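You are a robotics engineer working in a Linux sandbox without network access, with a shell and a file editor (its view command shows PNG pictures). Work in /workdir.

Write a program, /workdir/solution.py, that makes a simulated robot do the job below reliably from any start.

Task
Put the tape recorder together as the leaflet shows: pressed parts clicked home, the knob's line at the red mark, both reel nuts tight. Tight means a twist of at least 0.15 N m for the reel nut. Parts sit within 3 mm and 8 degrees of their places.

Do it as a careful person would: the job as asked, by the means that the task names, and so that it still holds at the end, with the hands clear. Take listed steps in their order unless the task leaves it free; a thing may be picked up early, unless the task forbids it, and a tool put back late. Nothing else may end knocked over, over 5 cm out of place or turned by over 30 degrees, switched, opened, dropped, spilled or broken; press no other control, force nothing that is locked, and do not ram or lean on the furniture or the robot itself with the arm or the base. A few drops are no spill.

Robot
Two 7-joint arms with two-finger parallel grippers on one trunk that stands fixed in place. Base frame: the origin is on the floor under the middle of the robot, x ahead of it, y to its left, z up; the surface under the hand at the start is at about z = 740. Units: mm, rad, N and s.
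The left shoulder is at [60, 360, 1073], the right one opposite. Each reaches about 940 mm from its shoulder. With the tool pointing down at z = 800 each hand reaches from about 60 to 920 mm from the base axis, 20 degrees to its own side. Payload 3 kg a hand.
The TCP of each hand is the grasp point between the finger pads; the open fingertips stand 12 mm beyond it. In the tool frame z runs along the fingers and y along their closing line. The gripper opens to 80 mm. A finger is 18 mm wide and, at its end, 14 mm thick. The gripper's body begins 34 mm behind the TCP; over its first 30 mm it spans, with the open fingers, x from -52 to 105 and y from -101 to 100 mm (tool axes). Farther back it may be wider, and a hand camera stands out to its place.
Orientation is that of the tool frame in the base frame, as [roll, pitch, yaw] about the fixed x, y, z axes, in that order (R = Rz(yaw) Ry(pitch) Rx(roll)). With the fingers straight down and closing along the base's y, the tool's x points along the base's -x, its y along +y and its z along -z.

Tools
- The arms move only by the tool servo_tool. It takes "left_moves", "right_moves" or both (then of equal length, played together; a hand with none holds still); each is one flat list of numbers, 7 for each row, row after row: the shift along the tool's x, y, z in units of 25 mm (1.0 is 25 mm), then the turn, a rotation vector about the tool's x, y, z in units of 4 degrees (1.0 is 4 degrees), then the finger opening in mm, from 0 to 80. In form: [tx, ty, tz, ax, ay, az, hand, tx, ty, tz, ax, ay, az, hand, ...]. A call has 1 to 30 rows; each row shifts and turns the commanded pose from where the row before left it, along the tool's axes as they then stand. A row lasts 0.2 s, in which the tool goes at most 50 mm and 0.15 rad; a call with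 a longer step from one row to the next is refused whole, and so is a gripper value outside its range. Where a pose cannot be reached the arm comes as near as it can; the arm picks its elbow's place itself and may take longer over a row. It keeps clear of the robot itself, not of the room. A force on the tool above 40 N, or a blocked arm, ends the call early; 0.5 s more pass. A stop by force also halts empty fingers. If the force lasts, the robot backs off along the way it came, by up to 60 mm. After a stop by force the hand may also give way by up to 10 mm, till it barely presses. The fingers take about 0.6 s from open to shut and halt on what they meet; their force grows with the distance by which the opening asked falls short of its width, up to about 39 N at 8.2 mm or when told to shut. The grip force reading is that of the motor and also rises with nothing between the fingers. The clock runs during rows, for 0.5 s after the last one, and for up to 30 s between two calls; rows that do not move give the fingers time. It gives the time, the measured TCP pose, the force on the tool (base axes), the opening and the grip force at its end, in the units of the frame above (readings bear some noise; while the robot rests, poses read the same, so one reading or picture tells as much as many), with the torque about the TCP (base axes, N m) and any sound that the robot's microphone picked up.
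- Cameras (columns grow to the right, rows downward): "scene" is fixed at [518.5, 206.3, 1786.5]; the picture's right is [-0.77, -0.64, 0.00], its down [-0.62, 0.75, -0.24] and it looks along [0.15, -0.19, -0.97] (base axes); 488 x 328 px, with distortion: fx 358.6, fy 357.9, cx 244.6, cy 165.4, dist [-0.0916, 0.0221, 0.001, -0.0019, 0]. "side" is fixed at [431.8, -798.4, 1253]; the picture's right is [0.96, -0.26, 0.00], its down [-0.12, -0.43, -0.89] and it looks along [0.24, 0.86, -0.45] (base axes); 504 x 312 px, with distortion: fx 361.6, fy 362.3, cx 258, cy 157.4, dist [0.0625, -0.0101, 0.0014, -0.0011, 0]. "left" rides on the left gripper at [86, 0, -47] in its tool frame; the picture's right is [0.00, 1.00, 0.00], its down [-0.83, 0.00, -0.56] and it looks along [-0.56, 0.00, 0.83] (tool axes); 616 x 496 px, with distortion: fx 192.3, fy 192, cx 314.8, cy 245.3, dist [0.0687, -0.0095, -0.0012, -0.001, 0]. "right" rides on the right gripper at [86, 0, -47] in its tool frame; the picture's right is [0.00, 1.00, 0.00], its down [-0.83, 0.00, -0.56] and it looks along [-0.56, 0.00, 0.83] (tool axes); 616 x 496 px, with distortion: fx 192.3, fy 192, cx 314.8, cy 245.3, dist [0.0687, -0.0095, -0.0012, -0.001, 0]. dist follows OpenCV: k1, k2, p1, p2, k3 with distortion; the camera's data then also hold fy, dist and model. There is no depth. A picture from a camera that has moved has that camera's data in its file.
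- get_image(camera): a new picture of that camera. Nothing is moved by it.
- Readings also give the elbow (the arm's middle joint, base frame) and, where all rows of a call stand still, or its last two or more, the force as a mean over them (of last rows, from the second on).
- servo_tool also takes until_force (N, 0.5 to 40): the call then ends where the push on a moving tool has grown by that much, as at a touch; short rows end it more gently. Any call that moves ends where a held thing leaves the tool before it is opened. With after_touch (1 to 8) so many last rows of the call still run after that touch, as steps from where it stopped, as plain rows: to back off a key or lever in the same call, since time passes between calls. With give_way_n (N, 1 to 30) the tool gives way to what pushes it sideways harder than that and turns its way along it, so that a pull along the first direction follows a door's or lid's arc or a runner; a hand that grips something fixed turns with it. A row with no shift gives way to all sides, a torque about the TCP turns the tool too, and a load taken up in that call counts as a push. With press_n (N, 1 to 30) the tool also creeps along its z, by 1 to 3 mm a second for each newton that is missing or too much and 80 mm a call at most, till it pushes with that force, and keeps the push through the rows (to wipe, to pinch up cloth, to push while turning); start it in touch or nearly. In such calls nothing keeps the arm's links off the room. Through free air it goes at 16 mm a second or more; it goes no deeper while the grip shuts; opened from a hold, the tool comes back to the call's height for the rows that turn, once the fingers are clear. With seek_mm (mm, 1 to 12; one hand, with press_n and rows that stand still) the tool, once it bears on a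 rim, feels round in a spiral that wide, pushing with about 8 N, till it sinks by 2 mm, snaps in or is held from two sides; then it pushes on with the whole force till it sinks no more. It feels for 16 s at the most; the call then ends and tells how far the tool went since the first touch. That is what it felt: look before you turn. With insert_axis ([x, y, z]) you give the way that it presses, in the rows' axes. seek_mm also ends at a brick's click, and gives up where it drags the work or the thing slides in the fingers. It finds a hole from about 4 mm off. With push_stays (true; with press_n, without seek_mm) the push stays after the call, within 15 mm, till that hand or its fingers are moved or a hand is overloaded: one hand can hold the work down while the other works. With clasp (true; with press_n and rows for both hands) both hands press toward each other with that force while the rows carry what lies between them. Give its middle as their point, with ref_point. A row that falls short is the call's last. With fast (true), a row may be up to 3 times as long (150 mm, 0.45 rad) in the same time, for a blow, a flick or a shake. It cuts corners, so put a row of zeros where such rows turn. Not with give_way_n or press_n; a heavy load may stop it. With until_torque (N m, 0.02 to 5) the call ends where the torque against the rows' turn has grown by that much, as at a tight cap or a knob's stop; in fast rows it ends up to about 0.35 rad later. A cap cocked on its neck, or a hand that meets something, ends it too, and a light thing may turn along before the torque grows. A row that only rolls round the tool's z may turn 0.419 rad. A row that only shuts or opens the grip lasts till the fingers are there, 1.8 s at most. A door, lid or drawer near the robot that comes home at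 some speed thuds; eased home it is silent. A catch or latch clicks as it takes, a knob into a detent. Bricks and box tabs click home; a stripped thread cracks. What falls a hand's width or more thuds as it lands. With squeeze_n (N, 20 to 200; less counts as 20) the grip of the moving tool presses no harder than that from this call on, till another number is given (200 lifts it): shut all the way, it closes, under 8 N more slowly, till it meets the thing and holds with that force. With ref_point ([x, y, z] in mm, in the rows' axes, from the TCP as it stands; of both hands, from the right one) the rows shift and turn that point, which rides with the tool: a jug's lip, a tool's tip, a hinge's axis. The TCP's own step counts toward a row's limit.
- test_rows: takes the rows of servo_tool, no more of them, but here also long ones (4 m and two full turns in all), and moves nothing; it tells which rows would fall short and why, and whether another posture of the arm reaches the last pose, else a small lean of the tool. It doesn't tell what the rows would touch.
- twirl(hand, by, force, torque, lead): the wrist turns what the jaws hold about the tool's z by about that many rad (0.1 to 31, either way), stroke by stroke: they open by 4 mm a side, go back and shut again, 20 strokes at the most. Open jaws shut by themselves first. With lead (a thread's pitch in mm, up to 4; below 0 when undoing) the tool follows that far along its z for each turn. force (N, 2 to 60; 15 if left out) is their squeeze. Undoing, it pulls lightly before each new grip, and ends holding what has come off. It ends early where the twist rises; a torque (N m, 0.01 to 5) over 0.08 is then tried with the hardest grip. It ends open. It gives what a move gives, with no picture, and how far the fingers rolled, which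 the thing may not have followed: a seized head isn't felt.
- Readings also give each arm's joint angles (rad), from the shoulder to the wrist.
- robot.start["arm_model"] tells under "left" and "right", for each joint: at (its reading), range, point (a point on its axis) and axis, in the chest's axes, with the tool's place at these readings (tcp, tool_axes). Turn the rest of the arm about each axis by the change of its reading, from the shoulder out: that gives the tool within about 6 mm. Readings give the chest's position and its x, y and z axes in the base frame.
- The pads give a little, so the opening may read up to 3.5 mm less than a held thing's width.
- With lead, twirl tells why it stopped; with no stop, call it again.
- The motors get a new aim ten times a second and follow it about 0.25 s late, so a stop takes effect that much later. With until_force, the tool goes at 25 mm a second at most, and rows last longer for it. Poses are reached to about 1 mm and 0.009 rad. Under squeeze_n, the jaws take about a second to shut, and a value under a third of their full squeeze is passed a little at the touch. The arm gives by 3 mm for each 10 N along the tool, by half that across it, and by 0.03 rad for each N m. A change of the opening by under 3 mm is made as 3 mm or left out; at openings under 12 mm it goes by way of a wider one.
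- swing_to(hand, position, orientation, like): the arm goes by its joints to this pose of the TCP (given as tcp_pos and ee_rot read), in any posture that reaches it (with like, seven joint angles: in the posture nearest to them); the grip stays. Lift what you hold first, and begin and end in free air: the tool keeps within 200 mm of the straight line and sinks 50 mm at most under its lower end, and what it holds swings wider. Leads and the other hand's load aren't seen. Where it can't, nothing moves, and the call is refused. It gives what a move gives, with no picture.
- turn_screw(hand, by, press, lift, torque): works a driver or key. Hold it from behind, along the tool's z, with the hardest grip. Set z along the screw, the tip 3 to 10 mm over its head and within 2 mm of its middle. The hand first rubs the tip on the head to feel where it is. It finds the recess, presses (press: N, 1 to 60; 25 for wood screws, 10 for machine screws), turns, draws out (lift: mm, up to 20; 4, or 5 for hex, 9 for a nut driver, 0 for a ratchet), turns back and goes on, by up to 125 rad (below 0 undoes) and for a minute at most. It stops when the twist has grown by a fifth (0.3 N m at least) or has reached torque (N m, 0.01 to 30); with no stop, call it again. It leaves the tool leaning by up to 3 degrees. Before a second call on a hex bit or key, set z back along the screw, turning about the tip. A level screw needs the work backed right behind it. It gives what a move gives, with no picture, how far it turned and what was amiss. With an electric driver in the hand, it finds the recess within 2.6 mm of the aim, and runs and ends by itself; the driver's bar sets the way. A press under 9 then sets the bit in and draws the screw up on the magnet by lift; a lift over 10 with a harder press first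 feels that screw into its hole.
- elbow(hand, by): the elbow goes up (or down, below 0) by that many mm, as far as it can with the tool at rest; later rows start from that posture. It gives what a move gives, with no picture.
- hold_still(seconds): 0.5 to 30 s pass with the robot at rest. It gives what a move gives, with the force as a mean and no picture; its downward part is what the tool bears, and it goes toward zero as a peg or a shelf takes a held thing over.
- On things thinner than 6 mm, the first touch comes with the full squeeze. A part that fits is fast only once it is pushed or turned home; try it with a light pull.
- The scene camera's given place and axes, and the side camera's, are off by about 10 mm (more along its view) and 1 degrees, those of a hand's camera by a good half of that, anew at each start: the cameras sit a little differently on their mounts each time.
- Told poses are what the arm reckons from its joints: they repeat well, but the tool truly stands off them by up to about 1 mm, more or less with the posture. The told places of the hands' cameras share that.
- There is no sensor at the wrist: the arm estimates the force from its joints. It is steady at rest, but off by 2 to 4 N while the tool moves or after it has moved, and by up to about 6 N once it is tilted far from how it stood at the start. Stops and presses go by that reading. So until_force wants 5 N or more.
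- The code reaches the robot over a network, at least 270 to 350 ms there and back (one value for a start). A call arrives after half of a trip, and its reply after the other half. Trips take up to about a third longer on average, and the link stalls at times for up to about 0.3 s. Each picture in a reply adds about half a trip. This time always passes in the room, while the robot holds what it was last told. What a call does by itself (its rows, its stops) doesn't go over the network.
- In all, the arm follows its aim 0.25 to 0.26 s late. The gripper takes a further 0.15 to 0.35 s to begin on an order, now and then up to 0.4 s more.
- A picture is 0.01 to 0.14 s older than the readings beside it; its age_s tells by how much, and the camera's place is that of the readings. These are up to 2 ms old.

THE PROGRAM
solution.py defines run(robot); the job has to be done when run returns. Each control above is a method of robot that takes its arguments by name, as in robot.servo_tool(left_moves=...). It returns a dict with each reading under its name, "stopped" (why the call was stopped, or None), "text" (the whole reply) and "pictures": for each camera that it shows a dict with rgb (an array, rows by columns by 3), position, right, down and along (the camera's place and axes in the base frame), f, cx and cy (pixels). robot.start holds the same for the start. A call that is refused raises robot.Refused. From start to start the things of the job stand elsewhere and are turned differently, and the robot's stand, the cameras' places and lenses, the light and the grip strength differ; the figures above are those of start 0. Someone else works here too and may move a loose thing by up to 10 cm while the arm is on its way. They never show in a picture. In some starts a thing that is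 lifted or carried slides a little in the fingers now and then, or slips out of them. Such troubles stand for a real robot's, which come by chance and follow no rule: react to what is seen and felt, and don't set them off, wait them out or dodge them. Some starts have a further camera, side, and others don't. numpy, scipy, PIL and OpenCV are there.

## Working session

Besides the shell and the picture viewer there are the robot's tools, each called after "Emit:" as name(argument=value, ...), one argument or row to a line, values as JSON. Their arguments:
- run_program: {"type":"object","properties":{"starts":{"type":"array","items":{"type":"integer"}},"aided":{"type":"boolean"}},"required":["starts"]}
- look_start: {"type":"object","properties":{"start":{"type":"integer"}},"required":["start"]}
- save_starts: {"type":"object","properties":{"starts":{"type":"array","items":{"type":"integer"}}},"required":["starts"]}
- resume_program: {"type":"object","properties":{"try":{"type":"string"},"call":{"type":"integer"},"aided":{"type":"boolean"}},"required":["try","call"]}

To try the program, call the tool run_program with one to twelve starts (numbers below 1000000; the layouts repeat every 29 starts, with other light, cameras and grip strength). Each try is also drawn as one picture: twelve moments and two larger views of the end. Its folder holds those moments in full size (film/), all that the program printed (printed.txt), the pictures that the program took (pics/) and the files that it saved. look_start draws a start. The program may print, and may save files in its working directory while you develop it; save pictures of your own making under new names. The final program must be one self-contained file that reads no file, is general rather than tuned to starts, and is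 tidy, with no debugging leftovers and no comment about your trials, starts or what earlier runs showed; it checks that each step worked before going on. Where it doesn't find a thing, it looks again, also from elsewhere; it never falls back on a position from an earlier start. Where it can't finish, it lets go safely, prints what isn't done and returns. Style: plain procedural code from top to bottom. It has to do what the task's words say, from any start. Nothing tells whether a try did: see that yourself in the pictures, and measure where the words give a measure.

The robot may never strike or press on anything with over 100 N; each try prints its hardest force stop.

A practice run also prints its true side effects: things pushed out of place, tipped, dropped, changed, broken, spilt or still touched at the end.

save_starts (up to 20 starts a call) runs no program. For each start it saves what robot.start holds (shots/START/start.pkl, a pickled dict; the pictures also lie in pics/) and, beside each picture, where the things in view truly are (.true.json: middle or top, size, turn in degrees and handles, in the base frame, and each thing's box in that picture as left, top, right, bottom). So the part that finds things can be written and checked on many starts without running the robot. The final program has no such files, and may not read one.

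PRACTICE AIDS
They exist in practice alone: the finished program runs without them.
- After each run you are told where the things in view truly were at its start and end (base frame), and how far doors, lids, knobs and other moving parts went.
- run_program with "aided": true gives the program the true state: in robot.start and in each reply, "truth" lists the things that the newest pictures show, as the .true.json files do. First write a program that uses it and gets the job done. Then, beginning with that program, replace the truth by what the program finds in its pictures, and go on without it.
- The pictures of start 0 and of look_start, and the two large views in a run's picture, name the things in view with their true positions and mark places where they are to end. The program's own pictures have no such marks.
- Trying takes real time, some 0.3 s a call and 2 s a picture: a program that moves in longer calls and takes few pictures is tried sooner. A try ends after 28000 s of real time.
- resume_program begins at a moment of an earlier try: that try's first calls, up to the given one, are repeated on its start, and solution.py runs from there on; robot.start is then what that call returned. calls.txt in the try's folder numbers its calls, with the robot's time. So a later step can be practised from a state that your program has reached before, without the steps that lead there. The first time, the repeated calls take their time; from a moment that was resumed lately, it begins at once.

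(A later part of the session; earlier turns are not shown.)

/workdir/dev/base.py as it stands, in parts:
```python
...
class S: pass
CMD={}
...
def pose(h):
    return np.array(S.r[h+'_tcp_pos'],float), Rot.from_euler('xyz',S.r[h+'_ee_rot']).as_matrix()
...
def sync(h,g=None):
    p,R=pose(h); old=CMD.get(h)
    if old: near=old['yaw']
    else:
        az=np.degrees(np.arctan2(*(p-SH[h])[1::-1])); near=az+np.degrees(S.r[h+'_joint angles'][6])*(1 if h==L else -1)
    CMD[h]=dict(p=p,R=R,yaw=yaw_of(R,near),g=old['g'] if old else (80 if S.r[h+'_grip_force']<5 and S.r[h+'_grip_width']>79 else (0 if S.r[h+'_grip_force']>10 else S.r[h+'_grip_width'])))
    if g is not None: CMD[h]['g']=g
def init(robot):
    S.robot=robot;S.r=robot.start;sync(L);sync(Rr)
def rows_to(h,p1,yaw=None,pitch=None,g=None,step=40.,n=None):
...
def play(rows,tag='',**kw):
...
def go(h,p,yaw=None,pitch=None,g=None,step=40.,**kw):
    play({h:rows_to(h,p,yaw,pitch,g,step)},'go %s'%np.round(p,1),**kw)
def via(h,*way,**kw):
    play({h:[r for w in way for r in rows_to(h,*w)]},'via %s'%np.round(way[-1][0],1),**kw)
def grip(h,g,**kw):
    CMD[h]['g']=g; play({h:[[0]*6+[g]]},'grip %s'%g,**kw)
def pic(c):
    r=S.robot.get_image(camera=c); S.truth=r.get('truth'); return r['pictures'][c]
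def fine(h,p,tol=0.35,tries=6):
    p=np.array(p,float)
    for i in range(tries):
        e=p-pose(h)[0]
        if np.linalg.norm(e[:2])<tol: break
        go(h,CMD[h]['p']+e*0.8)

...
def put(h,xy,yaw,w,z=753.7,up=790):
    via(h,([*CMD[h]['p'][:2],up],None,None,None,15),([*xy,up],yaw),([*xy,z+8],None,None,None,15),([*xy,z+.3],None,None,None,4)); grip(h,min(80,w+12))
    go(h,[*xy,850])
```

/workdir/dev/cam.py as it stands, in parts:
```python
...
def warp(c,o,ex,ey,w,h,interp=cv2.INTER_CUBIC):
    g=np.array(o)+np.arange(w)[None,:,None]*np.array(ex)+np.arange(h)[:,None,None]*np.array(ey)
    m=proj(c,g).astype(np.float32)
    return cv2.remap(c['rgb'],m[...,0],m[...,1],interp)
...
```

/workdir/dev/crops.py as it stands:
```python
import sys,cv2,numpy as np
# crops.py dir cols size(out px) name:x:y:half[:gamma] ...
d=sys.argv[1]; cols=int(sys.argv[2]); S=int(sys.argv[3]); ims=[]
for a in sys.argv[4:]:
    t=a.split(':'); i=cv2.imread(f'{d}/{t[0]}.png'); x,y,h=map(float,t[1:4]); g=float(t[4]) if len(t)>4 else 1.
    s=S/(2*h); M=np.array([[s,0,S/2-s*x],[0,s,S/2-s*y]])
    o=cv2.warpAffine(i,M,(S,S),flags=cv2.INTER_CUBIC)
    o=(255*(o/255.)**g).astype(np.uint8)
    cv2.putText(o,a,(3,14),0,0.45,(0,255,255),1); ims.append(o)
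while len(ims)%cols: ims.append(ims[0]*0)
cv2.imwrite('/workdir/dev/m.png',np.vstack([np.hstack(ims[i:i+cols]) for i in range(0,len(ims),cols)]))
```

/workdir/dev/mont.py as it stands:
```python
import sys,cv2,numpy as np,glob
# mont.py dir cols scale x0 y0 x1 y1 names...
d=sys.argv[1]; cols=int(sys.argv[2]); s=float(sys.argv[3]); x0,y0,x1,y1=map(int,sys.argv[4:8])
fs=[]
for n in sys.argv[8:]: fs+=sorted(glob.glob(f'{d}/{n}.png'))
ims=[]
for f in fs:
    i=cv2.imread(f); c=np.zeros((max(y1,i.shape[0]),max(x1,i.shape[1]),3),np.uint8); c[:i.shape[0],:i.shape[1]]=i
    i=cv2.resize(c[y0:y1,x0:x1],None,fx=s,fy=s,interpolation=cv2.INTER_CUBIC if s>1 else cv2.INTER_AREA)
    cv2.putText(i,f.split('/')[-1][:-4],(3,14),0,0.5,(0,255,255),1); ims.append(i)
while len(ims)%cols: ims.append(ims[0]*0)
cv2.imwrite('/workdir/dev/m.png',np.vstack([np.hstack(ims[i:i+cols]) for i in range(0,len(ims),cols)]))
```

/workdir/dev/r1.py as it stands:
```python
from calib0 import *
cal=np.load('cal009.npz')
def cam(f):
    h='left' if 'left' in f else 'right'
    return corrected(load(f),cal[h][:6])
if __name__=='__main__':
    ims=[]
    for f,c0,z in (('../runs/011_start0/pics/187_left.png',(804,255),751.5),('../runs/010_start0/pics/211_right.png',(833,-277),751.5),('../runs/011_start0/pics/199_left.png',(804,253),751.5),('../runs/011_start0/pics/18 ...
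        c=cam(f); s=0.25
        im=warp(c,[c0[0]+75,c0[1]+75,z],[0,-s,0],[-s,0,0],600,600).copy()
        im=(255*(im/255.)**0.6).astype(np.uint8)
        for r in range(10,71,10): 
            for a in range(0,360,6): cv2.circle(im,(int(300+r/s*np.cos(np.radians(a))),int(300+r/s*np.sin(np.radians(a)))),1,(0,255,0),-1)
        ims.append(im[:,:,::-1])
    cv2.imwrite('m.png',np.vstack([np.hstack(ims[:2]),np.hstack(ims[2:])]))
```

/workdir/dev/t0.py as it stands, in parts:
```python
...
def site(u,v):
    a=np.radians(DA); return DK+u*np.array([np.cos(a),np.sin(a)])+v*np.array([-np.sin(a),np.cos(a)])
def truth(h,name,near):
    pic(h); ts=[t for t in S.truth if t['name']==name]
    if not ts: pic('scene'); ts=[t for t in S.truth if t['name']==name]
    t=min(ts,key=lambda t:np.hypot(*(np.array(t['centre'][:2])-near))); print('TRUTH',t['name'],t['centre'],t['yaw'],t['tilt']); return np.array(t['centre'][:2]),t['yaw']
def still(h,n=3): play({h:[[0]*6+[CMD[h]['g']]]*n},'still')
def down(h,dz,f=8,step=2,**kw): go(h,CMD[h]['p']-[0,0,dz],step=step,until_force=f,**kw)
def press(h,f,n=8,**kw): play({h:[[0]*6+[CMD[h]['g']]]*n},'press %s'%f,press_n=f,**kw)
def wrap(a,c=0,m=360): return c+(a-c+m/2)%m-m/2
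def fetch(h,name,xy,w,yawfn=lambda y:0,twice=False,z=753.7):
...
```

View /workdir/runs/012_start0/film.png

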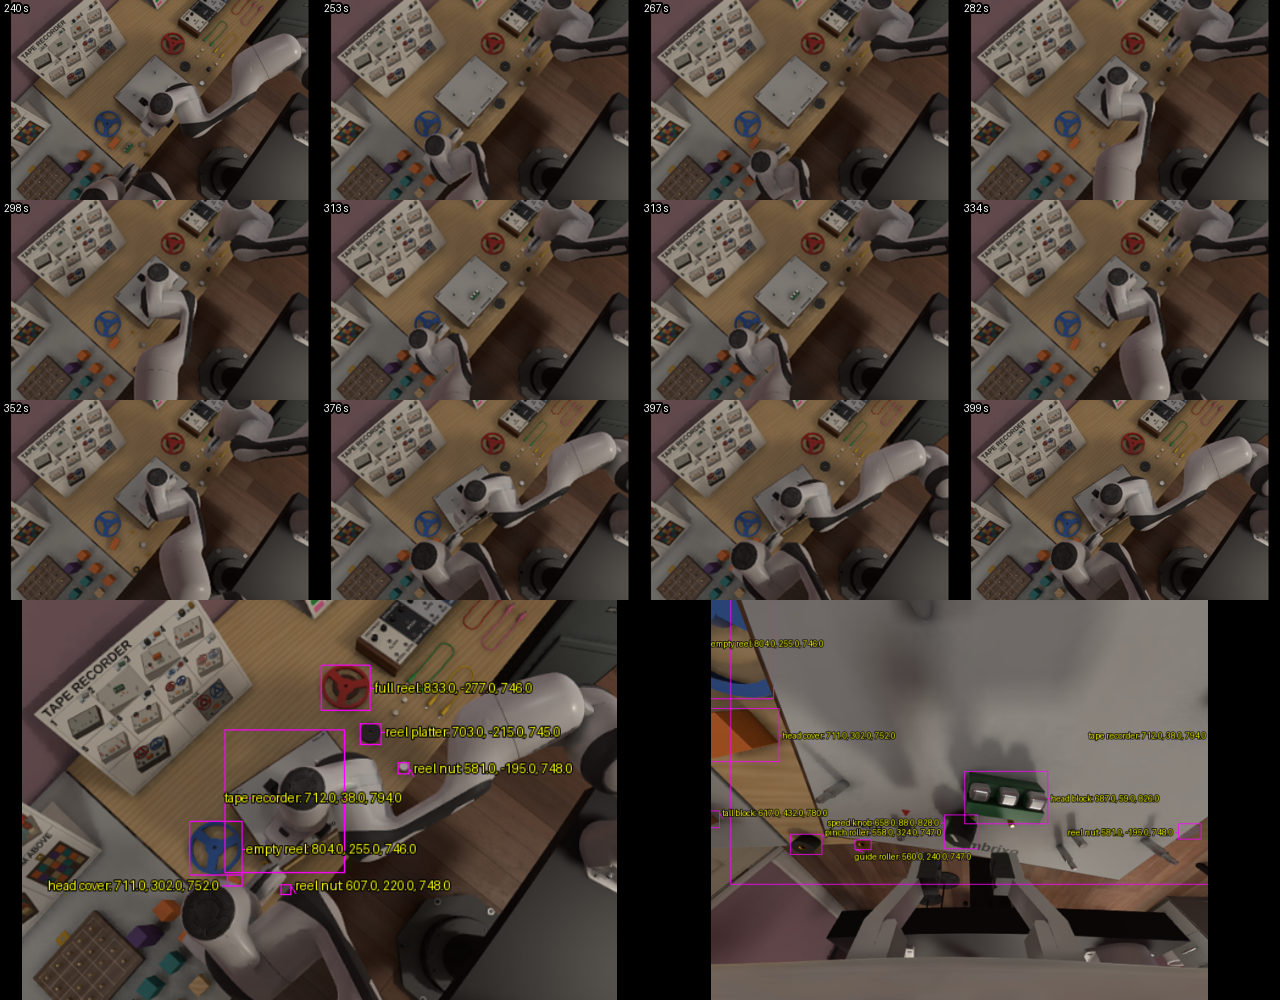

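```bash
cd /workdir && cat > dev/t1.py <<'EOF'
def run(robot):
    init(robot)
    def inspect(h,name,xy,w,fn):
        o=Rr if h==L else L; s=1 if h==L else -1
        go(o,[620,-300*s,1000],0,0,80)
        for k in range(2):
            y=fetch(h,name,xy,w,fn); xy=CMD[h]['p'][:2].copy(); yaw=CMD[h]['yaw']; pic(h)
            via(h,([*xy,930],None,None,None,15),([620,160*s,930],-90*s,80))
            if not S.r['stopped']: break
            go(h,[*xy,900],0,0,80)
        else: return
        via(o,([620,-200*s,1000],90*s,56,80),([620,-60*s,1000],))
        go(h,[620,-50*s,955]); pic(o)
        go(h,[620,-50*s,935],None,90); pic(o)
        go(h,[620,-30*s,940],None,50); pic(o)
        play({h:rows_to(h,[620,250*s,930],yaw,0),o:rows_to(o,[620,-250*s,1000])})
        put(h,xy,yaw,w,up=850)
    inspect(L,'head block',(651,276),48,lambda y:wrap(y-90,0,180))
    go(L,[620,300,950])
    inspect(Rr,'speed knob',(600,-280),22,lambda y:wrap(y+90,0,180))
    h=Rr
    via(h,([640,-200,900],0,0,0),([*site(40,0),860],),([*site(40,0),828],)); down(h,8,6,1); print(S.r['text'])
    press(h,20); print(S.r['text']); still(h); print(S.r['text']); go(h,CMD[h]['p']+[0,0,30],step=10); still(h)
EOF
cat dev/base.py dev/t0.py dev/t1.py > solution.py
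```

```text
(no output)
```

Emit:
resume_program(
  try="009_start0",
  call=141,
  aided=true,
)

```text
start 0: the program ran to its end; ended at 354 s after 55 calls; force stops 0; side effects: none; picture: runs/013_start0/film.png
truly, at the start (base frame, mm): tape recorder middle [866.0, 5.0, 792.0], turned -90.0 degrees; reel platter middle [691.0, -43.0, 745.0], turned -36.0 degrees; full reel middle [833.0, -277.0, 746.0], turned -97.0 degrees; guide roller middle [685.0, 209.0, 747.0], turned 65.0 degrees; reel platter middle [703.0, -215.0, 745.0], turned -100.0 degrees; empty reel middle [804.0, 255.0, 746.0], turned -88.0 degrees; guide roller middle [591.0, 158.0, 747.0], turned -150.0 degrees; pinch roller middle [558.0, 324.0, 747.0], turned -41.0 degrees; reel nut middle [607.0, 220.0, 748.0], turned 66.0 degrees; reel nut middle [581.0, -195.0, 748.0], turned 108.0 degrees; roller cap middle [687.0, -301.0, 746.0], turned -9.0 degrees; roller cap middle [691.0, -346.0, 746.0], turned 77.0 degrees; roller cap middle [710.0, 18.0, 746.0], turned 180.0 degrees; head block middle [691.0, 136.0, 749.0], turned 115.0 degrees; head cover middle [618.0, 30.0, 752.0], turned -6.0 degrees; speed knob middle [582.0, -42.0, 748.0], turned 68.0 degrees
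truly, at the end (base frame, mm): tape recorder middle [739.0, 4.0, 792.0], turned -91.0 degrees; reel platter middle [601.0, -44.0, 745.0], turned -46.0 degrees; full reel middle [833.0, -277.0, 746.0], turned -97.0 degrees; guide roller middle [685.0, 209.0, 747.0], turned 65.0 degrees; reel platter middle [703.0, -215.0, 745.0], turned -100.0 degrees; empty reel middle [804.0, 255.0, 746.0], turned -88.0 degrees; guide roller middle [560.0, 240.0, 747.0], turned -150.0 degrees; pinch roller middle [558.0, 324.0, 747.0], turned -41.0 degrees; reel nut middle [607.0, 220.0, 748.0], turned 66.0 degrees; reel nut middle [581.0, -195.0, 748.0], turned 108.0 degrees; roller cap middle [687.0, -301.0, 746.0], turned -9.0 degrees; roller cap middle [691.0, -346.0, 746.0], turned 77.0 degrees; roller cap middle [587.0, -330.0, 746.0], turned 179.0 degrees; head block middle [601.0, 310.0, 749.0], turned 79.0 degrees; head cover middle [716.0, 301.0, 752.0], turned -90.0 degrees; speed knob middle [600.0, -280.0, 748.0], turned 91.0 degrees
, -223.7, 1191.9]
right joints allow a turn about the tool's z of: [1.92, -4.363]
chest position: [-0.1, -0.0, 1072.9]
chest axes: [[1.0, 0.0, 0.0002], [0.0, 1.0, 0.0], [-0.0002, 0.0, 1.0]]
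stops so far: 5, the hardest at 44 N
press 20 r t 349.0 p [738.9, -36.3, 824.3] rot [3.141, 0.009, 3.141] F [-8.5, -4.1, 18.9] T [-0.18, 0.24, 0.08] w 0.0 30.3
time: 349.0
left_tcp_pos: [619.4, 252.0, 1000.8]
left_ee_rot: [3.14, 0.977, 1.567]
left_force: [1.9, -1.7, -0.6]
left_mean force: [1.9, -1.69, -0.51]
left_ft_torque: [-0.04, -0.45, -0.1]
left_grip_width: 80.1
left_grip_force: 0.0
left_joint angles: [-0.192, 0.237, 0.134, 2.08, 1.047, 1.206, -2.236]
left_elbow: [213.1, 379.0, 1361.0]
right_tcp_pos: [738.9, -36.3, 824.3]
right_ee_rot: [3.141, 0.009, 3.141]
right_force: [-8.5, -4.1, 18.9]
right_mean force: [-8.51, -4.05, 18.55]
right_ft_torque: [-0.18, 0.24, 0.08]
right_grip_width: 0.0
right_grip_force: 30.3
right_joint angles: [0.471, 0.946, -0.037, 1.257, 0.031, 0.932, 0.429]
right_elbow: [333.0, -225.0, 1191.1]
right joints allow a turn about the tool's z of: [1.92, -4.363]
chest position: [-0.6, 0.0, 1073.1]
chest axes: [[1.0, 0.0, 0.0006], [0.0, 1.0, 0.0001], [-0.0006, -0.0001, 1.0]]
stops so far: 5, the hardest at 44 N
still r t 350.5 p [738.9, -36.3, 824.3] rot [3.141, 0.009, 3.141] F [-8.4, -4.0, 18.6] T [-0.19, 0.23, 0.07] w 0.0 30.3
time: 350.5
left_tcp_pos: [619.4, 252.0, 1000.8]
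left_ee_rot: [3.14, 0.977, 1.567]
left_force: [1.9, -1.7, -0.5]
left_mean force: [1.9, -1.68, -0.48]
left_ft_torque: [-0.04, -0.45, -0.08]
left_grip_width: 80.1
left_grip_force: 0.0
left_joint angles: [-0.192, 0.237, 0.134, 2.08, 1.047, 1.206, -2.236]
left_elbow: [213.1, 379.0, 1361.0]
right_tcp_pos: [738.9, -36.3, 824.3]
right_ee_rot: [3.141, 0.009, 3.141]
right_force: [-8.4, -4.0, 18.6]
right_mean force: [-8.41, -3.97, 18.63]
right_ft_torque: [-0.19, 0.23, 0.07]
right_grip_width: 0.0
right_grip_force: 30.3
right_joint angles: [0.471, 0.946, -0.037, 1.257, 0.031, 0.932, 0.429]
right_elbow: [333.0, -225.0, 1191.1]
right joints allow a turn about the tool's z of: [1.92, -4.363]
chest position: [-0.6, 0.0, 1073.1]
chest axes: [[1.0, 0.0, 0.0006], [0.0, 1.0, 0.0001], [-0.0006, -0.0001, 1.0]]
stops so far: 5, the hardest at 44 N
go [738.9 -36.3 854.3] r t 351.9 p [739.4, -36.6, 844.1] rot [-3.14, 0.005, -3.141] F [-1.0, -0.6, 1.4] T [-0.01, 0.08, -0.08] w 0.0 30.1
still r t 353.5 p [739.4, -36.7, 844.1] rot [-3.14, 0.005, -3.141] F [-1.0, -0.6, 1.5] T [-0.01, 0.08, -0.08] w 0.0 30.0
```

```bash
cd /workdir && grep -n "stopped" runs/013_start0/printed.txt | cut -c1-250; ls runs/013_start0/pics | grep png | tr '\n' ' '; python3 dev/mont.py runs/013_start0/pics 3 1 108 0 524 330 "19*_right" "20*_right" "21*_left" "22*_left"
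```

```text
177_left.png 180_left.png 182_left.png 188_left.png 193_right.png 195_right.png 197_right.png 206_right.png 209_right.png 215_right.png 220_left.png 222_left.png 224_left.png 
```

View /workdir/dev/m.png

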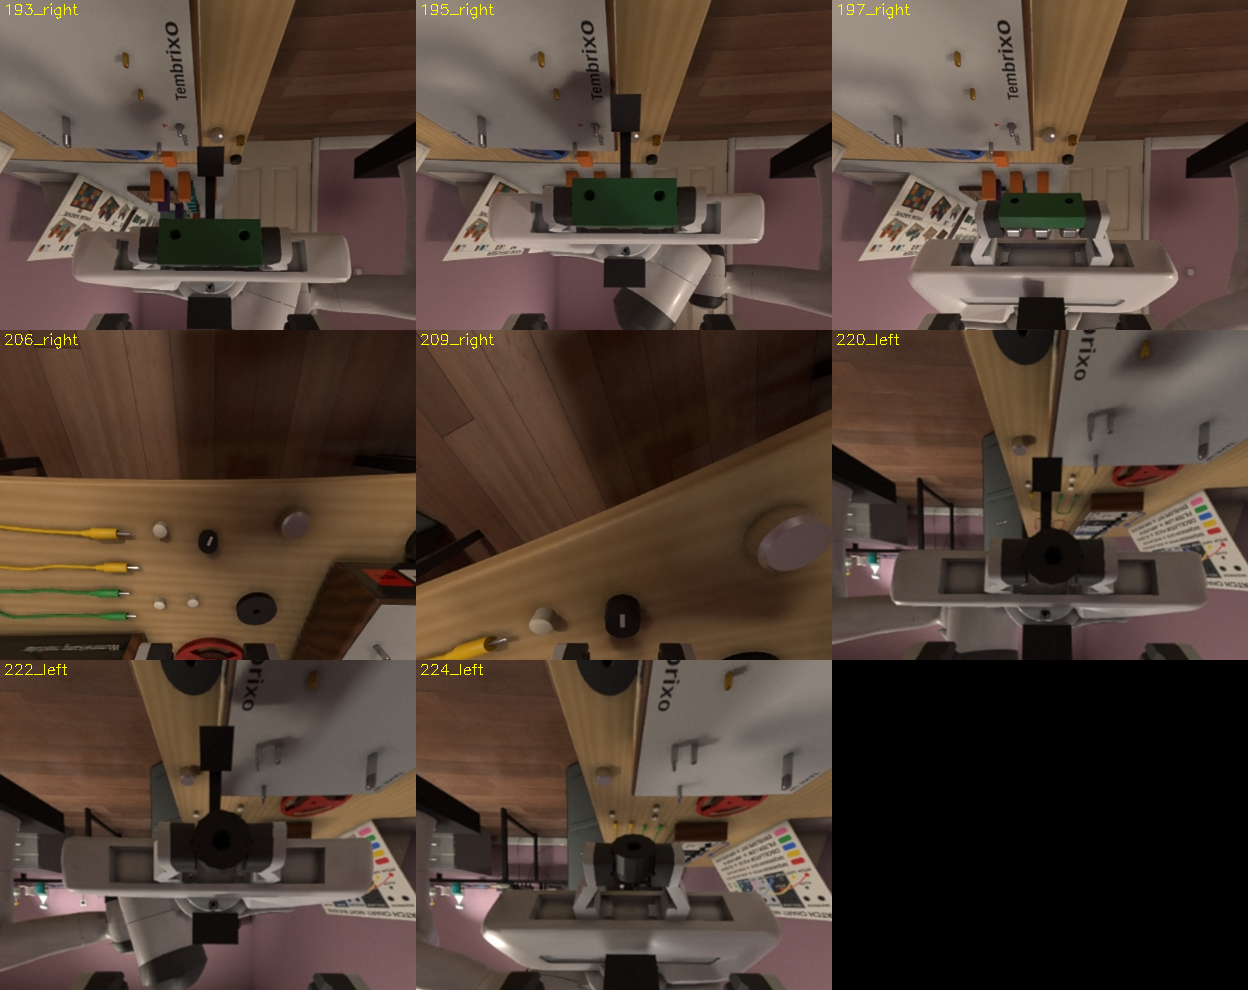

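```bash
cd /workdir/dev && grep -n "620 -50\|620 -30\|620  50\|620  30" ../runs/013_start0/printed.txt | cut -c1-150; cat > r2.py <<'EOF'
from r1 import *
import re
lines=[l for l in open('../runs/013_start0/printed.txt') if re.match(r'go \[620 +-?[35]0 ',l)]
ims=[]
for l,f in zip(lines,['193_right','195_right','197_right','220_left','222_left','224_left']):
    p=np.array(eval(re.search(r' p (\[.*?\])',l)[1])); R=Rot.from_euler('xyz',eval(re.search(r'rot (\[.*?\])',l)[1])).as_matrix()
    c=cam(f'../runs/013_start0/pics/{f}.png'); s=0.16
    im=warp(c,p+R@[-20,-32,13.7],R[:,1]*s,R[:,0]*s,400,250).copy(); im=(255*(im/255.)**0.5).astype(np.uint8)
    for y in range(-30,31,10):
        for x in range(-20,21,10): cv2.circle(im,(int((y+32)/s),int((x+20)/s)),1,(255,255,0),-1)
    ims.append(im[:,:,::-1])
cv2.imwrite('m.png',np.vstack([np.hstack(ims[:3]),np.hstack(ims[3:])]))
EOF
python3 r2.py
```

```text
1:go [ 620 -300 1000] r t 247.8 p [620.2, -300.1, 1000.5] rot [3.141, 0.007, 3.138] F [0.2, -0.5, 2.2] T [0.1, 0.32, 0.1] w 79.5 0.1
15:go [620 -50 955] l t 277.5 p [619.9, -48.3, 954.7] rot [-3.127, 1.393, 1.59] F [1.5, 0.1, -0.9] T [-0.11, -0.34, -0.13] w 47.3 38.6
16:go [620 -50 935] l t 279.4 p [620.4, -48.7, 934.6] rot [2.983, 1.571, 1.414] F [-0.2, -1.3, -1.6] T [-0.24, -0.47, 0.24] w 47.3 38.4
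17:go [620 -30 940] l t 282.1 p [620.9, -27.8, 939.0] rot [-3.14, 0.875, 1.574] F [1.4, -0.8, -0.2] T [0.01, -0.36, -0.08] w 47.3 39.3
24:go [ 620  300 1000] l t 296.4 p [619.7, 301.7, 1000.2] rot [3.141, -0.002, 3.141] F [0.3, -1.6, 0.2] T [0.21, -0.28, 0.04] w 80.1 0.0
36:go [620  50 955] r t 325.1 p [621.8, 48.9, 955.7] rot [-3.112, 1.393, -1.545] F [1.6, -0.3, -1.5] T [-0.05, 0.2, -0.07] w 21.0 38.9
37:go [620  50 935] r t 326.9 p [621.7, 49.2, 936.3] rot [-1.079, 1.565, 0.49] F [0.6, -0.8, -0.6] T [0.04, 0.17, -0.1] w 21.0 39.0
38:go [620  30 940] r t 329.6 p [620.9, 29.5, 940.0] rot [-3.131, 0.869, -1.567] F [1.7, 0.6, -0.3] T [-0.15, 0.27, 0.06] w 21.0 38.6
```

View /workdir/dev/m.png

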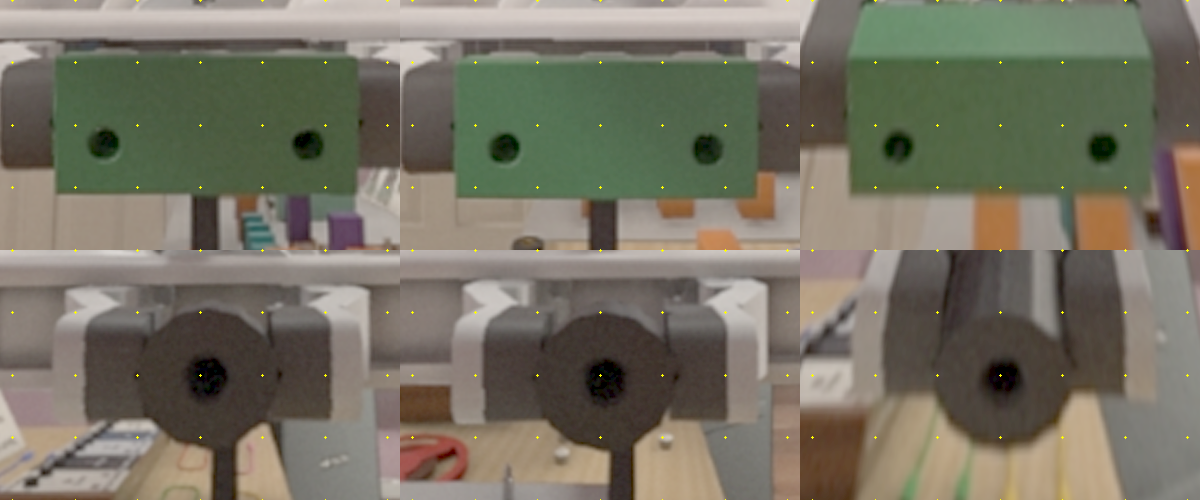

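```bash
cd /workdir && python3 dev/crops.py runs/013_start0/pics 3 400 180_left:315:270:60:0.7 182_left:315:270:60:0.7 188_left:315:345:60:0.7; cp dev/m.png dev/m2.png; ls runs/00[3-8]_start0/pics | grep png | tr '\n' ' '
```

```text
000_left.png 000_right.png 000_scene.png 000_side.png 002_left.png 006_left.png 008_left.png 012_left.png 015_left.png 020_right.png 022_right.png 026_right.png 028_right.png 032_right.png 034_right.png 000_left.png 000_right.png 000_scene.png 000_side.png 005_left.png 007_left.png 009_left.png 012_left.png 016_left.png 020_left.png 022_left.png 026_left.png 029_left.png 031_left.png 033_left.png 036_left.png 038_left.png 042_right.png 044_right.png 047_right.png 049_right.png 052_right.png 055_right.png 058_right.png 060_right.png 000_left.png 000_right.png 000_scene.png 000_side.png 003_right.png 005_side.png 007_right.png 008_side.png 011_right.png 012_side.png 014_right.png 018_left.png 019_right.png 021_left.png 022_right.png 025_left.png 026_right.png 037_scene.png 000_left.png 000_right.png 000_scene.png 000_side.png 035_left.png 036_right.png 038_left.png 039_right.png 042_left.png 043_right.png 049_scene.png 000_left.png 000_right.png 000_scene.png 000_side.png 017_side.png 000_left.png 000_right.png 000_scene.png 000_side.png 004_left.png 006_left.png 008_left.png 014_right.png 016_right.png 026_left.png 029_left.png 031_left.png 036_right.png 039_right.png 047_left.png 049_left.png 051_left.png 056_right.png 059_right.png 069_right.png 071_right.png 074_right.png 080_left.png 082_left.png 090_right.png 092_right.png 095_right.png 100_left.png 102_left.png 109_right.png 112_right.png 114_right.png 119_left.png 121_left.png 
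```

View /workdir/dev/m2.png

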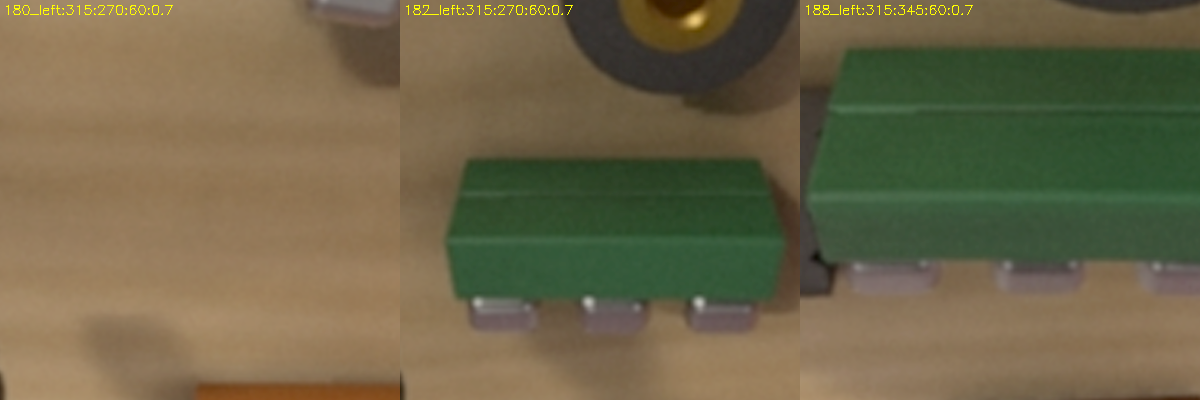

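```bash
cd /workdir && cat >> dev/t0.py <<'EOF'
def unload(h):
    for k in range(4):
        f=S.r[h+'_force'][2]
        if f<3.5: break
        go(h,CMD[h]['p']+[0,0,f*0.45],step=5)
    sync(h)
def leave(h,w,name):
    unload(h); grip(h,min(80,w+10)); go(h,CMD[h]['p']+[0,0,45],step=15); still(h,1); sync(h); truth(h,name,CMD[h]['p'][:2])
def mount(h,name,xy,w,fn,uv,yawfn,z,dz,forces,twice=False,seek=None):
    for k in range(2):
        y=fetch(h,name,xy,w,fn,twice); xy=CMD[h]['p'][:2].copy()
        q=site(*uv); via(h,([*xy,865],None,None,None,25),([*q,865],yawfn(CMD[h]['yaw'],y)),([*q,z],None,None,None,8))
        if not S.r['stopped']: break
    else: return
    fine(h,[*q,z],0.45,3); pic(h)
    down(h,dz,6,1)
    if seek: press(h,forces[0],seek_mm=seek)
    for f in forces: press(h,f,5)
    pic(h); leave(h,w,name)
EOF
cat > dev/t1.py <<'EOF'
def run(robot):
    init(robot)
    go(Rr,[620,-300,950]); h=L
    mount(h,'head block',(651,276),48,lambda y:wrap(y-90,0,180),(-12,-58.2),lambda t,y:t+wrap(DA-y,0),838,14,(8,14,20,28),seek=3)
    mount(h,'head cover',(716,301),55,lambda y:wrap(y-90,0,180),(-12,-58.2),lambda t,y:DA+90,850,26,(8,14,20,28))
    go(L,[620,300,950]); h=Rr
    mount(h,'speed knob',(600,-280),22,lambda y:wrap(y+90,45,180),(-78,-84),lambda t,y:t+wrap(DA-y,90),842,18,(8,14,20,28),seek=3)
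EOF
cat dev/base.py dev/t0.py dev/t1.py > solution.py
```

```text
(no output)
```

Emit:
resume_program(
  try="009_start0",
  call=141,
  aided=true,
)

```text
start 0: the program ran to its end; ended at 388 s after 80 calls; force stops 0; side effects: none; picture: runs/014_start0/film.png
truly, at the start (base frame, mm): tape recorder middle [866.0, 5.0, 792.0], turned -90.0 degrees; reel platter middle [691.0, -43.0, 745.0], turned -36.0 degrees; full reel middle [833.0, -277.0, 746.0], turned -97.0 degrees; guide roller middle [685.0, 209.0, 747.0], turned 65.0 degrees; reel platter middle [703.0, -215.0, 745.0], turned -100.0 degrees; empty reel middle [804.0, 255.0, 746.0], turned -88.0 degrees; guide roller middle [591.0, 158.0, 747.0], turned -150.0 degrees; pinch roller middle [558.0, 324.0, 747.0], turned -41.0 degrees; reel nut middle [607.0, 220.0, 748.0], turned 66.0 degrees; reel nut middle [581.0, -195.0, 748.0], turned 108.0 degrees; roller cap middle [687.0, -301.0, 746.0], turned -9.0 degrees; roller cap middle [691.0, -346.0, 746.0], turned 77.0 degrees; roller cap middle [710.0, 18.0, 746.0], turned 180.0 degrees; head block middle [691.0, 136.0, 749.0], turned 115.0 degrees; head cover middle [618.0, 30.0, 752.0], turned -6.0 degrees; speed knob middle [582.0, -42.0, 748.0], turned 68.0 degrees
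truly, at the end (base frame, mm): tape recorder middle [739.0, 4.0, 792.0], turned -91.0 degrees; reel platter middle [601.0, -44.0, 745.0], turned -46.0 degrees; full reel middle [833.0, -277.0, 746.0], turned -97.0 degrees; guide roller middle [685.0, 209.0, 747.0], turned 65.0 degrees; reel platter middle [703.0, -215.0, 745.0], turned -100.0 degrees; empty reel middle [804.0, 255.0, 746.0], turned -88.0 degrees; guide roller middle [560.0, 240.0, 747.0], turned -150.0 degrees; pinch roller middle [558.0, 324.0, 747.0], turned -41.0 degrees; reel nut middle [607.0, 220.0, 748.0], turned 66.0 degrees; reel nut middle [581.0, -195.0, 748.0], turned 108.0 degrees; roller cap middle [687.0, -301.0, 746.0], turned -9.0 degrees; roller cap middle [691.0, -346.0, 746.0], turned 77.0 degrees; roller cap middle [587.0, -330.0, 746.0], turned 179.0 degrees; head block middle [681.0, 17.0, 822.0], turned -91.0 degrees; head cover middle [681.0, 17.0, 824.0], turned -91.0 degrees; speed knob middle [656.0, 84.0, 822.0], turned -91.0 degrees
-280.0, 782.3] rot [-3.138, -0.001, 2.754] F [0.0, 0.2, 0.9] T [-0.06, 0.14, -0.1] w 35.8 0.0
TRUTH speed knob [600.0, -280.0, 748.0] 68.0 0
go [ 600.  -280.   753.7] r t 351.0 p [599.5, -279.8, 754.1] rot [-3.138, -0.001, 2.756] F [-0.2, 1.1, 2.6] T [-0.21, 0.09, -0.04] w 35.8 0.0
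go [ 600.4 -280.2  753.4] r t 352.1 p [600.0, -280.2, 753.7] rot [-3.138, -0.001, 2.754] F [0.2, 1.1, 1.6] T [-0.27, 0.15, -0.01] w 35.8 0.0
grip 0 r t 353.6 p [599.8, -279.9, 753.7] rot [-3.138, -0.001, 2.756] F [0.1, 0.9, 0.6] T [-0.21, 0.15, -0.01] w 21.0 39.2
via [656.3  84.2 842. ] r t 362.4 p [655.9, 84.2, 841.5] rot [-3.138, 0.0, -0.023] F [-1.1, 1.8, 1.8] T [-0.22, 0.15, 0.04] w 21.0 39.4
go [656.3  84.2 824. ] r t 367.3 p [656.8, 84.2, 828.9] rot [-3.14, 0.0, -0.023] F [0.9, 0.6, 2.8] T [-0.05, 0.19, 0.12] w 21.0 39.0 stopped in row 17 (right hand): the force on the tool changed by as much as was asked; the commanded pose now lies on the row's line, as far along as the tool got
press 8 r t 371.8 p [656.3, 83.6, 829.0] rot [-3.131, -0.009, -0.022] F [1.0, 1.3, 2.1] T [-0.25, 0.23, -0.02] w 21.0 38.7 the right tool went since the first touch: [-0.3, -0.8, 0.2] stopped in row 8 (right hand): it sank and bears again, or is held from two sides; the commanded pose is now the measured one
press 8 r t 373.7 p [656.7, 83.9, 828.8] rot [-3.131, -0.009, -0.022] F [-1.1, -0.5, 9.2] T [-0.33, 0.24, -0.02] w 21.0 39.2
press 14 r t 375.7 p [656.7, 83.9, 828.8] rot [-3.129, -0.012, -0.022] F [-0.9, -0.3, 13.8] T [-0.33, 0.24, -0.02] w 21.0 39.0
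press 20 r t 377.6 p [656.6, 84.0, 827.6] rot [-3.133, -0.011, -0.023] F [-3.9, -5.0, 19.8] T [-0.36, 0.47, 0.07] w 21.0 38.9 heard: snap
press 28 r t 379.4 p [656.7, 84.0, 827.2] rot [-3.129, -0.016, -0.024] F [-5.0, -5.3, 27.2] T [-0.33, 0.46, 0.02] w 21.0 39.2
go [656.7  84.  839.4] r t 381.6 p [656.7, 84.0, 827.2] rot [-3.131, -0.012, -0.021] F [-0.7, -0.8, 4.9] T [-0.07, 0.2, 0.06] w 21.0 39.1
go [656.7  84.  841.6] r t 382.6 p [656.7, 84.0, 827.2] rot [-3.131, -0.012, -0.021] F [0.8, 0.5, 0.6] T [-0.06, 0.19, 0.05] w 21.0 39.1
grip 32 r t 384.1 p [656.8, 84.1, 828.3] rot [-3.131, -0.01, -0.019] F [0.1, 1.3, 1.5] T [-0.3, 0.19, -0.08] w 32.2 0.1
go [656.7  84.  872.2] r t 385.5 p [657.1, 83.5, 872.8] rot [-3.131, -0.01, -0.019] F [-0.9, -0.9, -0.4] T [0.1, 0.03, 0.03] w 32.2 0.1
still r t 386.6 p [656.9, 83.9, 872.8] rot [-3.131, -0.01, -0.019] F [-1.1, -0.8, -0.6] T [0.1, 0.0, 0.03] w 32.2 0.0
TRUTH speed knob [656.0, 84.0, 822.0] -91.0 0
```

```bash
cd /workdir && cat > dev/lg.sh <<'EOF'
#!/bin/bash
# lg.sh run pattern : short log
d=$(ls -d /workdir/runs/$1* | tail -1); grep -E "${2:-.}" $d/printed.txt | sed -E 's/ rot \[[^]]*\]//; s/; the commanded pose.*//; s/the force on the tool changed by as much as was asked/TOUCH/' | cut -c1-${3:-330}
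EOF
chmod +x dev/lg.sh; dev/lg.sh 014 "press|TRUTH|stopped|grip"
```

```text
TRUTH head block [651.0, 276.0, 749.0] 90.0 0
TRUTH head block [601.0, 309.0, 749.0] 79.0 0
TRUTH head block [601.0, 309.0, 749.0] 79.0 0
grip 0 l t 266.2 p [601.4, 309.3, 753.8] F [1.1, -1.7, 0.7] T [0.22, 0.07, -0.14] w 47.3 39.2
press 8 l t 286.0 p [679.4, 17.7, 827.1] F [1.5, -1.0, 1.4] T [0.17, -0.11, 0.02] w 47.3 38.9 the left tool went since the first touch: [-0.7, 0.5, 0.1] stopped in row 8 (left hand): it sank and bears again, or is held from two sides
press 8 l t 287.9 p [679.9, 17.4, 826.9] F [1.1, -1.3, 6.8] T [0.18, -0.1, 0.06] w 47.3 38.8
press 14 l t 289.8 p [679.9, 17.3, 826.8] F [-0.9, 0.1, 13.7] T [0.24, -0.06, 0.03] w 47.3 39.5
press 20 l t 291.7 p [679.7, 17.5, 825.9] F [-3.5, 2.5, 18.2] T [0.27, 0.09, 0.06] w 47.3 38.7 heard: snap
press 28 l t 293.5 p [679.7, 17.5, 825.9] F [-6.4, 3.9, 27.3] T [0.34, 0.13, 0.04] w 47.3 39.7
grip 58 l t 298.2 p [679.1, 18.2, 825.9] F [0.8, -0.5, 1.0] T [0.13, -0.23, 0.11] w 58.5 0.1
TRUTH head block [681.0, 17.0, 822.0] -91.0 0
TRUTH head cover [716.0, 301.0, 752.0] -90.0 0
TRUTH head cover [716.0, 301.0, 752.0] -90.0 0
grip 0 l t 313.1 p [715.9, 301.3, 754.6] F [1.6, -1.4, 1.3] T [0.12, -0.18, 0.21] w 54.9 39.0
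press 8 l t 327.6 p [681.5, 17.3, 827.7] F [0.3, -0.1, 8.0] T [0.12, -0.14, 0.1] w 54.9 38.9
press 14 l t 329.5 p [681.9, 17.0, 827.6] F [-2.5, 0.3, 13.4] T [0.16, -0.1, 0.11] w 54.9 39.4
press 20 l t 331.5 p [681.2, 17.6, 826.6] F [-3.4, 2.1, 18.3] T [0.14, -0.04, 0.1] w 54.9 39.3 heard: snap
press 28 l t 333.3 p [681.3, 17.5, 826.6] F [-8.0, 5.0, 29.3] T [0.2, 0.05, 0.09] w 54.9 38.8
grip 65 l t 338.4 p [681.2, 17.6, 826.4] F [0.4, -1.3, 1.0] T [0.25, -0.21, 0.26] w 65.0 0.1
TRUTH head cover [681.0, 17.0, 824.0] -91.0 0
TRUTH speed knob [600.0, -280.0, 748.0] 68.0 0
TRUTH speed knob [600.0, -280.0, 748.0] 68.0 0
grip 0 r t 353.6 p [599.8, -279.9, 753.7] F [0.1, 0.9, 0.6] T [-0.21, 0.15, -0.01] w 21.0 39.2
go [656.3  84.2 824. ] r t 367.3 p [656.8, 84.2, 828.9] F [0.9, 0.6, 2.8] T [-0.05, 0.19, 0.12] w 21.0 39.0 stopped in row 17 (right hand): TOUCH
press 8 r t 371.8 p [656.3, 83.6, 829.0] F [1.0, 1.3, 2.1] T [-0.25, 0.23, -0.02] w 21.0 38.7 the right tool went since the first touch: [-0.3, -0.8, 0.2] stopped in row 8 (right hand): it sank and bears again, or is held from two sides
press 8 r t 373.7 p [656.7, 83.9, 828.8] F [-1.1, -0.5, 9.2] T [-0.33, 0.24, -0.02] w 21.0 39.2
press 14 r t 375.7 p [656.7, 83.9, 828.8] F [-0.9, -0.3, 13.8] T [-0.33, 0.24, -0.02] w 21.0 39.0
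press 20 r t 377.6 p [656.6, 84.0, 827.6] F [-3.9, -5.0, 19.8] T [-0.36, 0.47, 0.07] w 21.0 38.9 heard: snap
press 28 r t 379.4 p [656.7, 84.0, 827.2] F [-5.0, -5.3, 27.2] T [-0.33, 0.46, 0.02] w 21.0 39.2
grip 32 r t 384.1 p [656.8, 84.1, 828.3] F [0.1, 1.3, 1.5] T [-0.3, 0.19, -0.08] w 32.2 0.1
TRUTH speed knob [656.0, 84.0, 822.0] -91.0 0
```

```bash
cd /workdir && tail -3 runs/014_start0/calls.txt; cat > dev/t1.py <<'EOF'
def run(robot):
    init(robot)
    h=Rr; go(h,[620,-300,950],0); h=L
    z=lambda y:0
    mount(h,'pinch roller',(558,324),28,z,(58,-74),lambda t,y:DA+90,850,28,(8,20))
    mount(h,'guide roller',(685,209),18,lambda y:-90,(118,-50),lambda t,y:DA+90,850,28,(8,20))
    mount(h,'guide roller',(560,240),18,z,(-118,-50),lambda t,y:DA+90,850,28,(8,20))
    go(L,[620,300,950]); h=Rr
    mount(h,'roller cap',(687,-301),14,z,(58,-74),lambda t,y:DA+90,852,16,(8,14,20))
    mount(h,'roller cap',(691,-346),14,z,(118,-50),lambda t,y:DA+90,852,16,(8,14,20))
    mount(h,'roller cap',(587,-330),14,z,(-118,-50),lambda t,y:DA+90,852,16,(8,14,20))
    mount(h,'reel platter',(703,-215),54,lambda y:90,(72,42),lambda t,y:DA+90,861,38,(8,14,20))
EOF
sed -i 's/q=site(\*uv); via(h,(\[\*xy,865\],None,None,None,25),(\[\*q,865\],/q=site(*uv); via(h,([*xy,872],None,None,None,25),([*q,872],/' dev/t0.py
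cat dev/base.py dev/t0.py dev/t1.py > solution.py
```

```text
219 385.5 s servo_tool
220 386.6 s servo_tool
221 387.0 s get_image
```

Emit:
resume_program(
  try="014_start0",
  call=221,
  aided=true,
)

```text
start 0: the program ran to its end; ended at 644 s after 156 calls; force stops 0; side effects: none; picture: runs/015_start0/film.png
truly, at the start (base frame, mm): tape recorder middle [866.0, 5.0, 792.0], turned -90.0 degrees; reel platter middle [691.0, -43.0, 745.0], turned -36.0 degrees; full reel middle [833.0, -277.0, 746.0], turned -97.0 degrees; guide roller middle [685.0, 209.0, 747.0], turned 65.0 degrees; reel platter middle [703.0, -215.0, 745.0], turned -100.0 degrees; empty reel middle [804.0, 255.0, 746.0], turned -88.0 degrees; guide roller middle [591.0, 158.0, 747.0], turned -150.0 degrees; pinch roller middle [558.0, 324.0, 747.0], turned -41.0 degrees; reel nut middle [607.0, 220.0, 748.0], turned 66.0 degrees; reel nut middle [581.0, -195.0, 748.0], turned 108.0 degrees; roller cap middle [687.0, -301.0, 746.0], turned -9.0 degrees; roller cap middle [691.0, -346.0, 746.0], turned 77.0 degrees; roller cap middle [710.0, 18.0, 746.0], turned 180.0 degrees; head block middle [691.0, 136.0, 749.0], turned 115.0 degrees; head cover middle [618.0, 30.0, 752.0], turned -6.0 degrees; speed knob middle [582.0, -42.0, 748.0], turned 68.0 degrees
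truly, at the end (base frame, mm): tape recorder middle [739.0, 4.0, 792.0], turned -91.0 degrees; reel platter middle [601.0, -44.0, 745.0], turned -46.0 degrees; full reel middle [833.0, -277.0, 746.0], turned -97.0 degrees; guide roller middle [686.0, -113.0, 819.0], turned 153.0 degrees; reel platter middle [779.0, -69.0, 817.0], turned 167.0 degrees; empty reel middle [804.0, 255.0, 746.0], turned -88.0 degrees; guide roller middle [691.0, 123.0, 819.0], turned -138.0 degrees; pinch roller middle [663.0, -52.0, 819.0], turned -43.0 degrees; reel nut middle [607.0, 220.0, 748.0], turned 66.0 degrees; reel nut middle [581.0, -195.0, 748.0], turned 108.0 degrees; roller cap middle [663.0, -52.0, 833.0], turned -11.0 degrees; roller cap middle [686.0, -113.0, 833.0], turned 76.0 degrees; roller cap middle [691.0, 123.0, 833.0], turned 178.0 degrees; head block middle [681.0, 17.0, 822.0], turned -91.0 degrees; head cover middle [681.0, 17.0, 824.0], turned -91.0 degrees; speed knob middle [657.0, 84.0, 822.0], turned -66.0 degrees
T [-0.15, 0.07, -0.08] w 24.1 0.0
TRUTH roller cap [691.0, 123.0, 833.0] 178.0 0
via [ 703. -215.  890.] r t 603.8 p [703.3, -215.2, 891.9] rot [-3.14, 0.001, 3.142] F [-0.2, -0.5, -0.5] T [-0.06, 0.07, -0.09] w 67.5 0.2
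TRUTH reel platter [703.0, -215.0, 745.0] -100.0 0
via [ 703. -215.  782.] r t 608.2 p [704.3, -215.8, 783.8] rot [-3.138, -0.004, -1.571] F [-2.1, -0.9, 0.3] T [0.01, -0.09, -0.16] w 67.5 0.0
TRUTH reel platter [703.0, -215.0, 745.0] -100.0 0
go [ 703.  -215.   753.7] r t 610.2 p [703.6, -215.3, 755.9] rot [-3.138, -0.004, -1.571] F [-1.5, 0.1, 0.6] T [-0.11, -0.05, 0.05] w 67.5 0.0
go [ 702.5 -214.8  751.9] r t 611.3 p [703.5, -215.5, 753.8] rot [-3.138, -0.004, -1.573] F [-1.3, -0.9, 1.3] T [0.0, -0.14, 0.18] w 67.5 0.1
go [ 702.1 -214.4  751.9] r t 612.5 p [702.7, -214.7, 753.9] rot [-3.138, -0.004, -1.573] F [-0.6, -1.5, 2.2] T [0.17, -0.07, 0.2] w 67.5 0.1
go [ 702.4 -214.6  751.7] r t 613.6 p [702.8, -214.8, 754.0] rot [-3.138, -0.004, -1.573] F [-0.6, -1.5, 2.2] T [0.17, -0.07, 0.19] w 67.5 0.0
grip 0 r t 615.7 p [703.2, -215.1, 753.8] rot [-3.138, -0.004, -1.573] F [-0.3, 0.7, 1.8] T [-0.08, 0.13, 0.1] w 52.1 39.0
via [778.7 -68.8 861. ] r t 620.4 p [778.6, -68.5, 861.9] rot [-3.136, 0.005, 3.124] F [-0.3, -0.5, -1.6] T [0.03, 0.09, 0.15] w 52.1 39.1
go [778.7 -68.8 823. ] r t 630.4 p [778.6, -68.8, 826.0] rot [-3.136, 0.005, 3.124] F [-0.7, 0.3, 3.5] T [0.08, 0.2, 0.15] w 52.1 38.7
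press 8 r t 632.2 p [778.7, -68.7, 825.9] rot [-3.137, 0.007, 3.126] F [-3.2, -0.9, 8.9] T [0.07, 0.2, 0.15] w 52.1 39.1
press 14 r t 634.1 p [778.7, -68.7, 825.9] rot [-3.137, 0.007, 3.124] F [-6.4, -2.2, 13.9] T [0.04, 0.21, 0.14] w 52.1 39.2
press 20 r t 636.0 p [778.8, -68.7, 825.8] rot [-3.138, 0.009, 3.122] F [-10.5, -4.6, 19.6] T [0.16, 0.11, 0.28] w 52.1 38.9
go [778.8 -68.7 834.6] r t 637.8 p [778.8, -68.7, 825.8] rot [-3.138, 0.005, 3.121] F [-2.8, -1.6, 5.8] T [0.23, 0.07, 0.21] w 52.1 39.0
go [778.8 -68.7 837.2] r t 639.0 p [778.7, -68.7, 826.3] rot [-3.133, 0.002, 3.121] F [0.1, -0.4, 0.2] T [0.13, 0.14, 0.22] w 52.1 38.5
grip 64 r t 640.5 p [779.0, -68.8, 826.5] rot [-3.133, 0.002, 3.121] F [0.1, -0.4, 0.5] T [0.13, 0.14, 0.21] w 64.1 0.0
go [778.7 -68.7 871.3] r t 642.1 p [778.8, -68.6, 871.3] rot [-3.135, 0.002, 3.121] F [1.3, -0.6, 0.6] T [0.03, 0.26, -0.08] w 64.1 0.0
still r t 643.1 p [778.9, -68.5, 871.3] rot [-3.133, 0.002, 3.121] F [1.5, -0.6, 1.3] T [-0.03, 0.31, -0.03] w 64.1 0.1
TRUTH reel platter [779.0, -69.0, 817.0] 167.0 0
```

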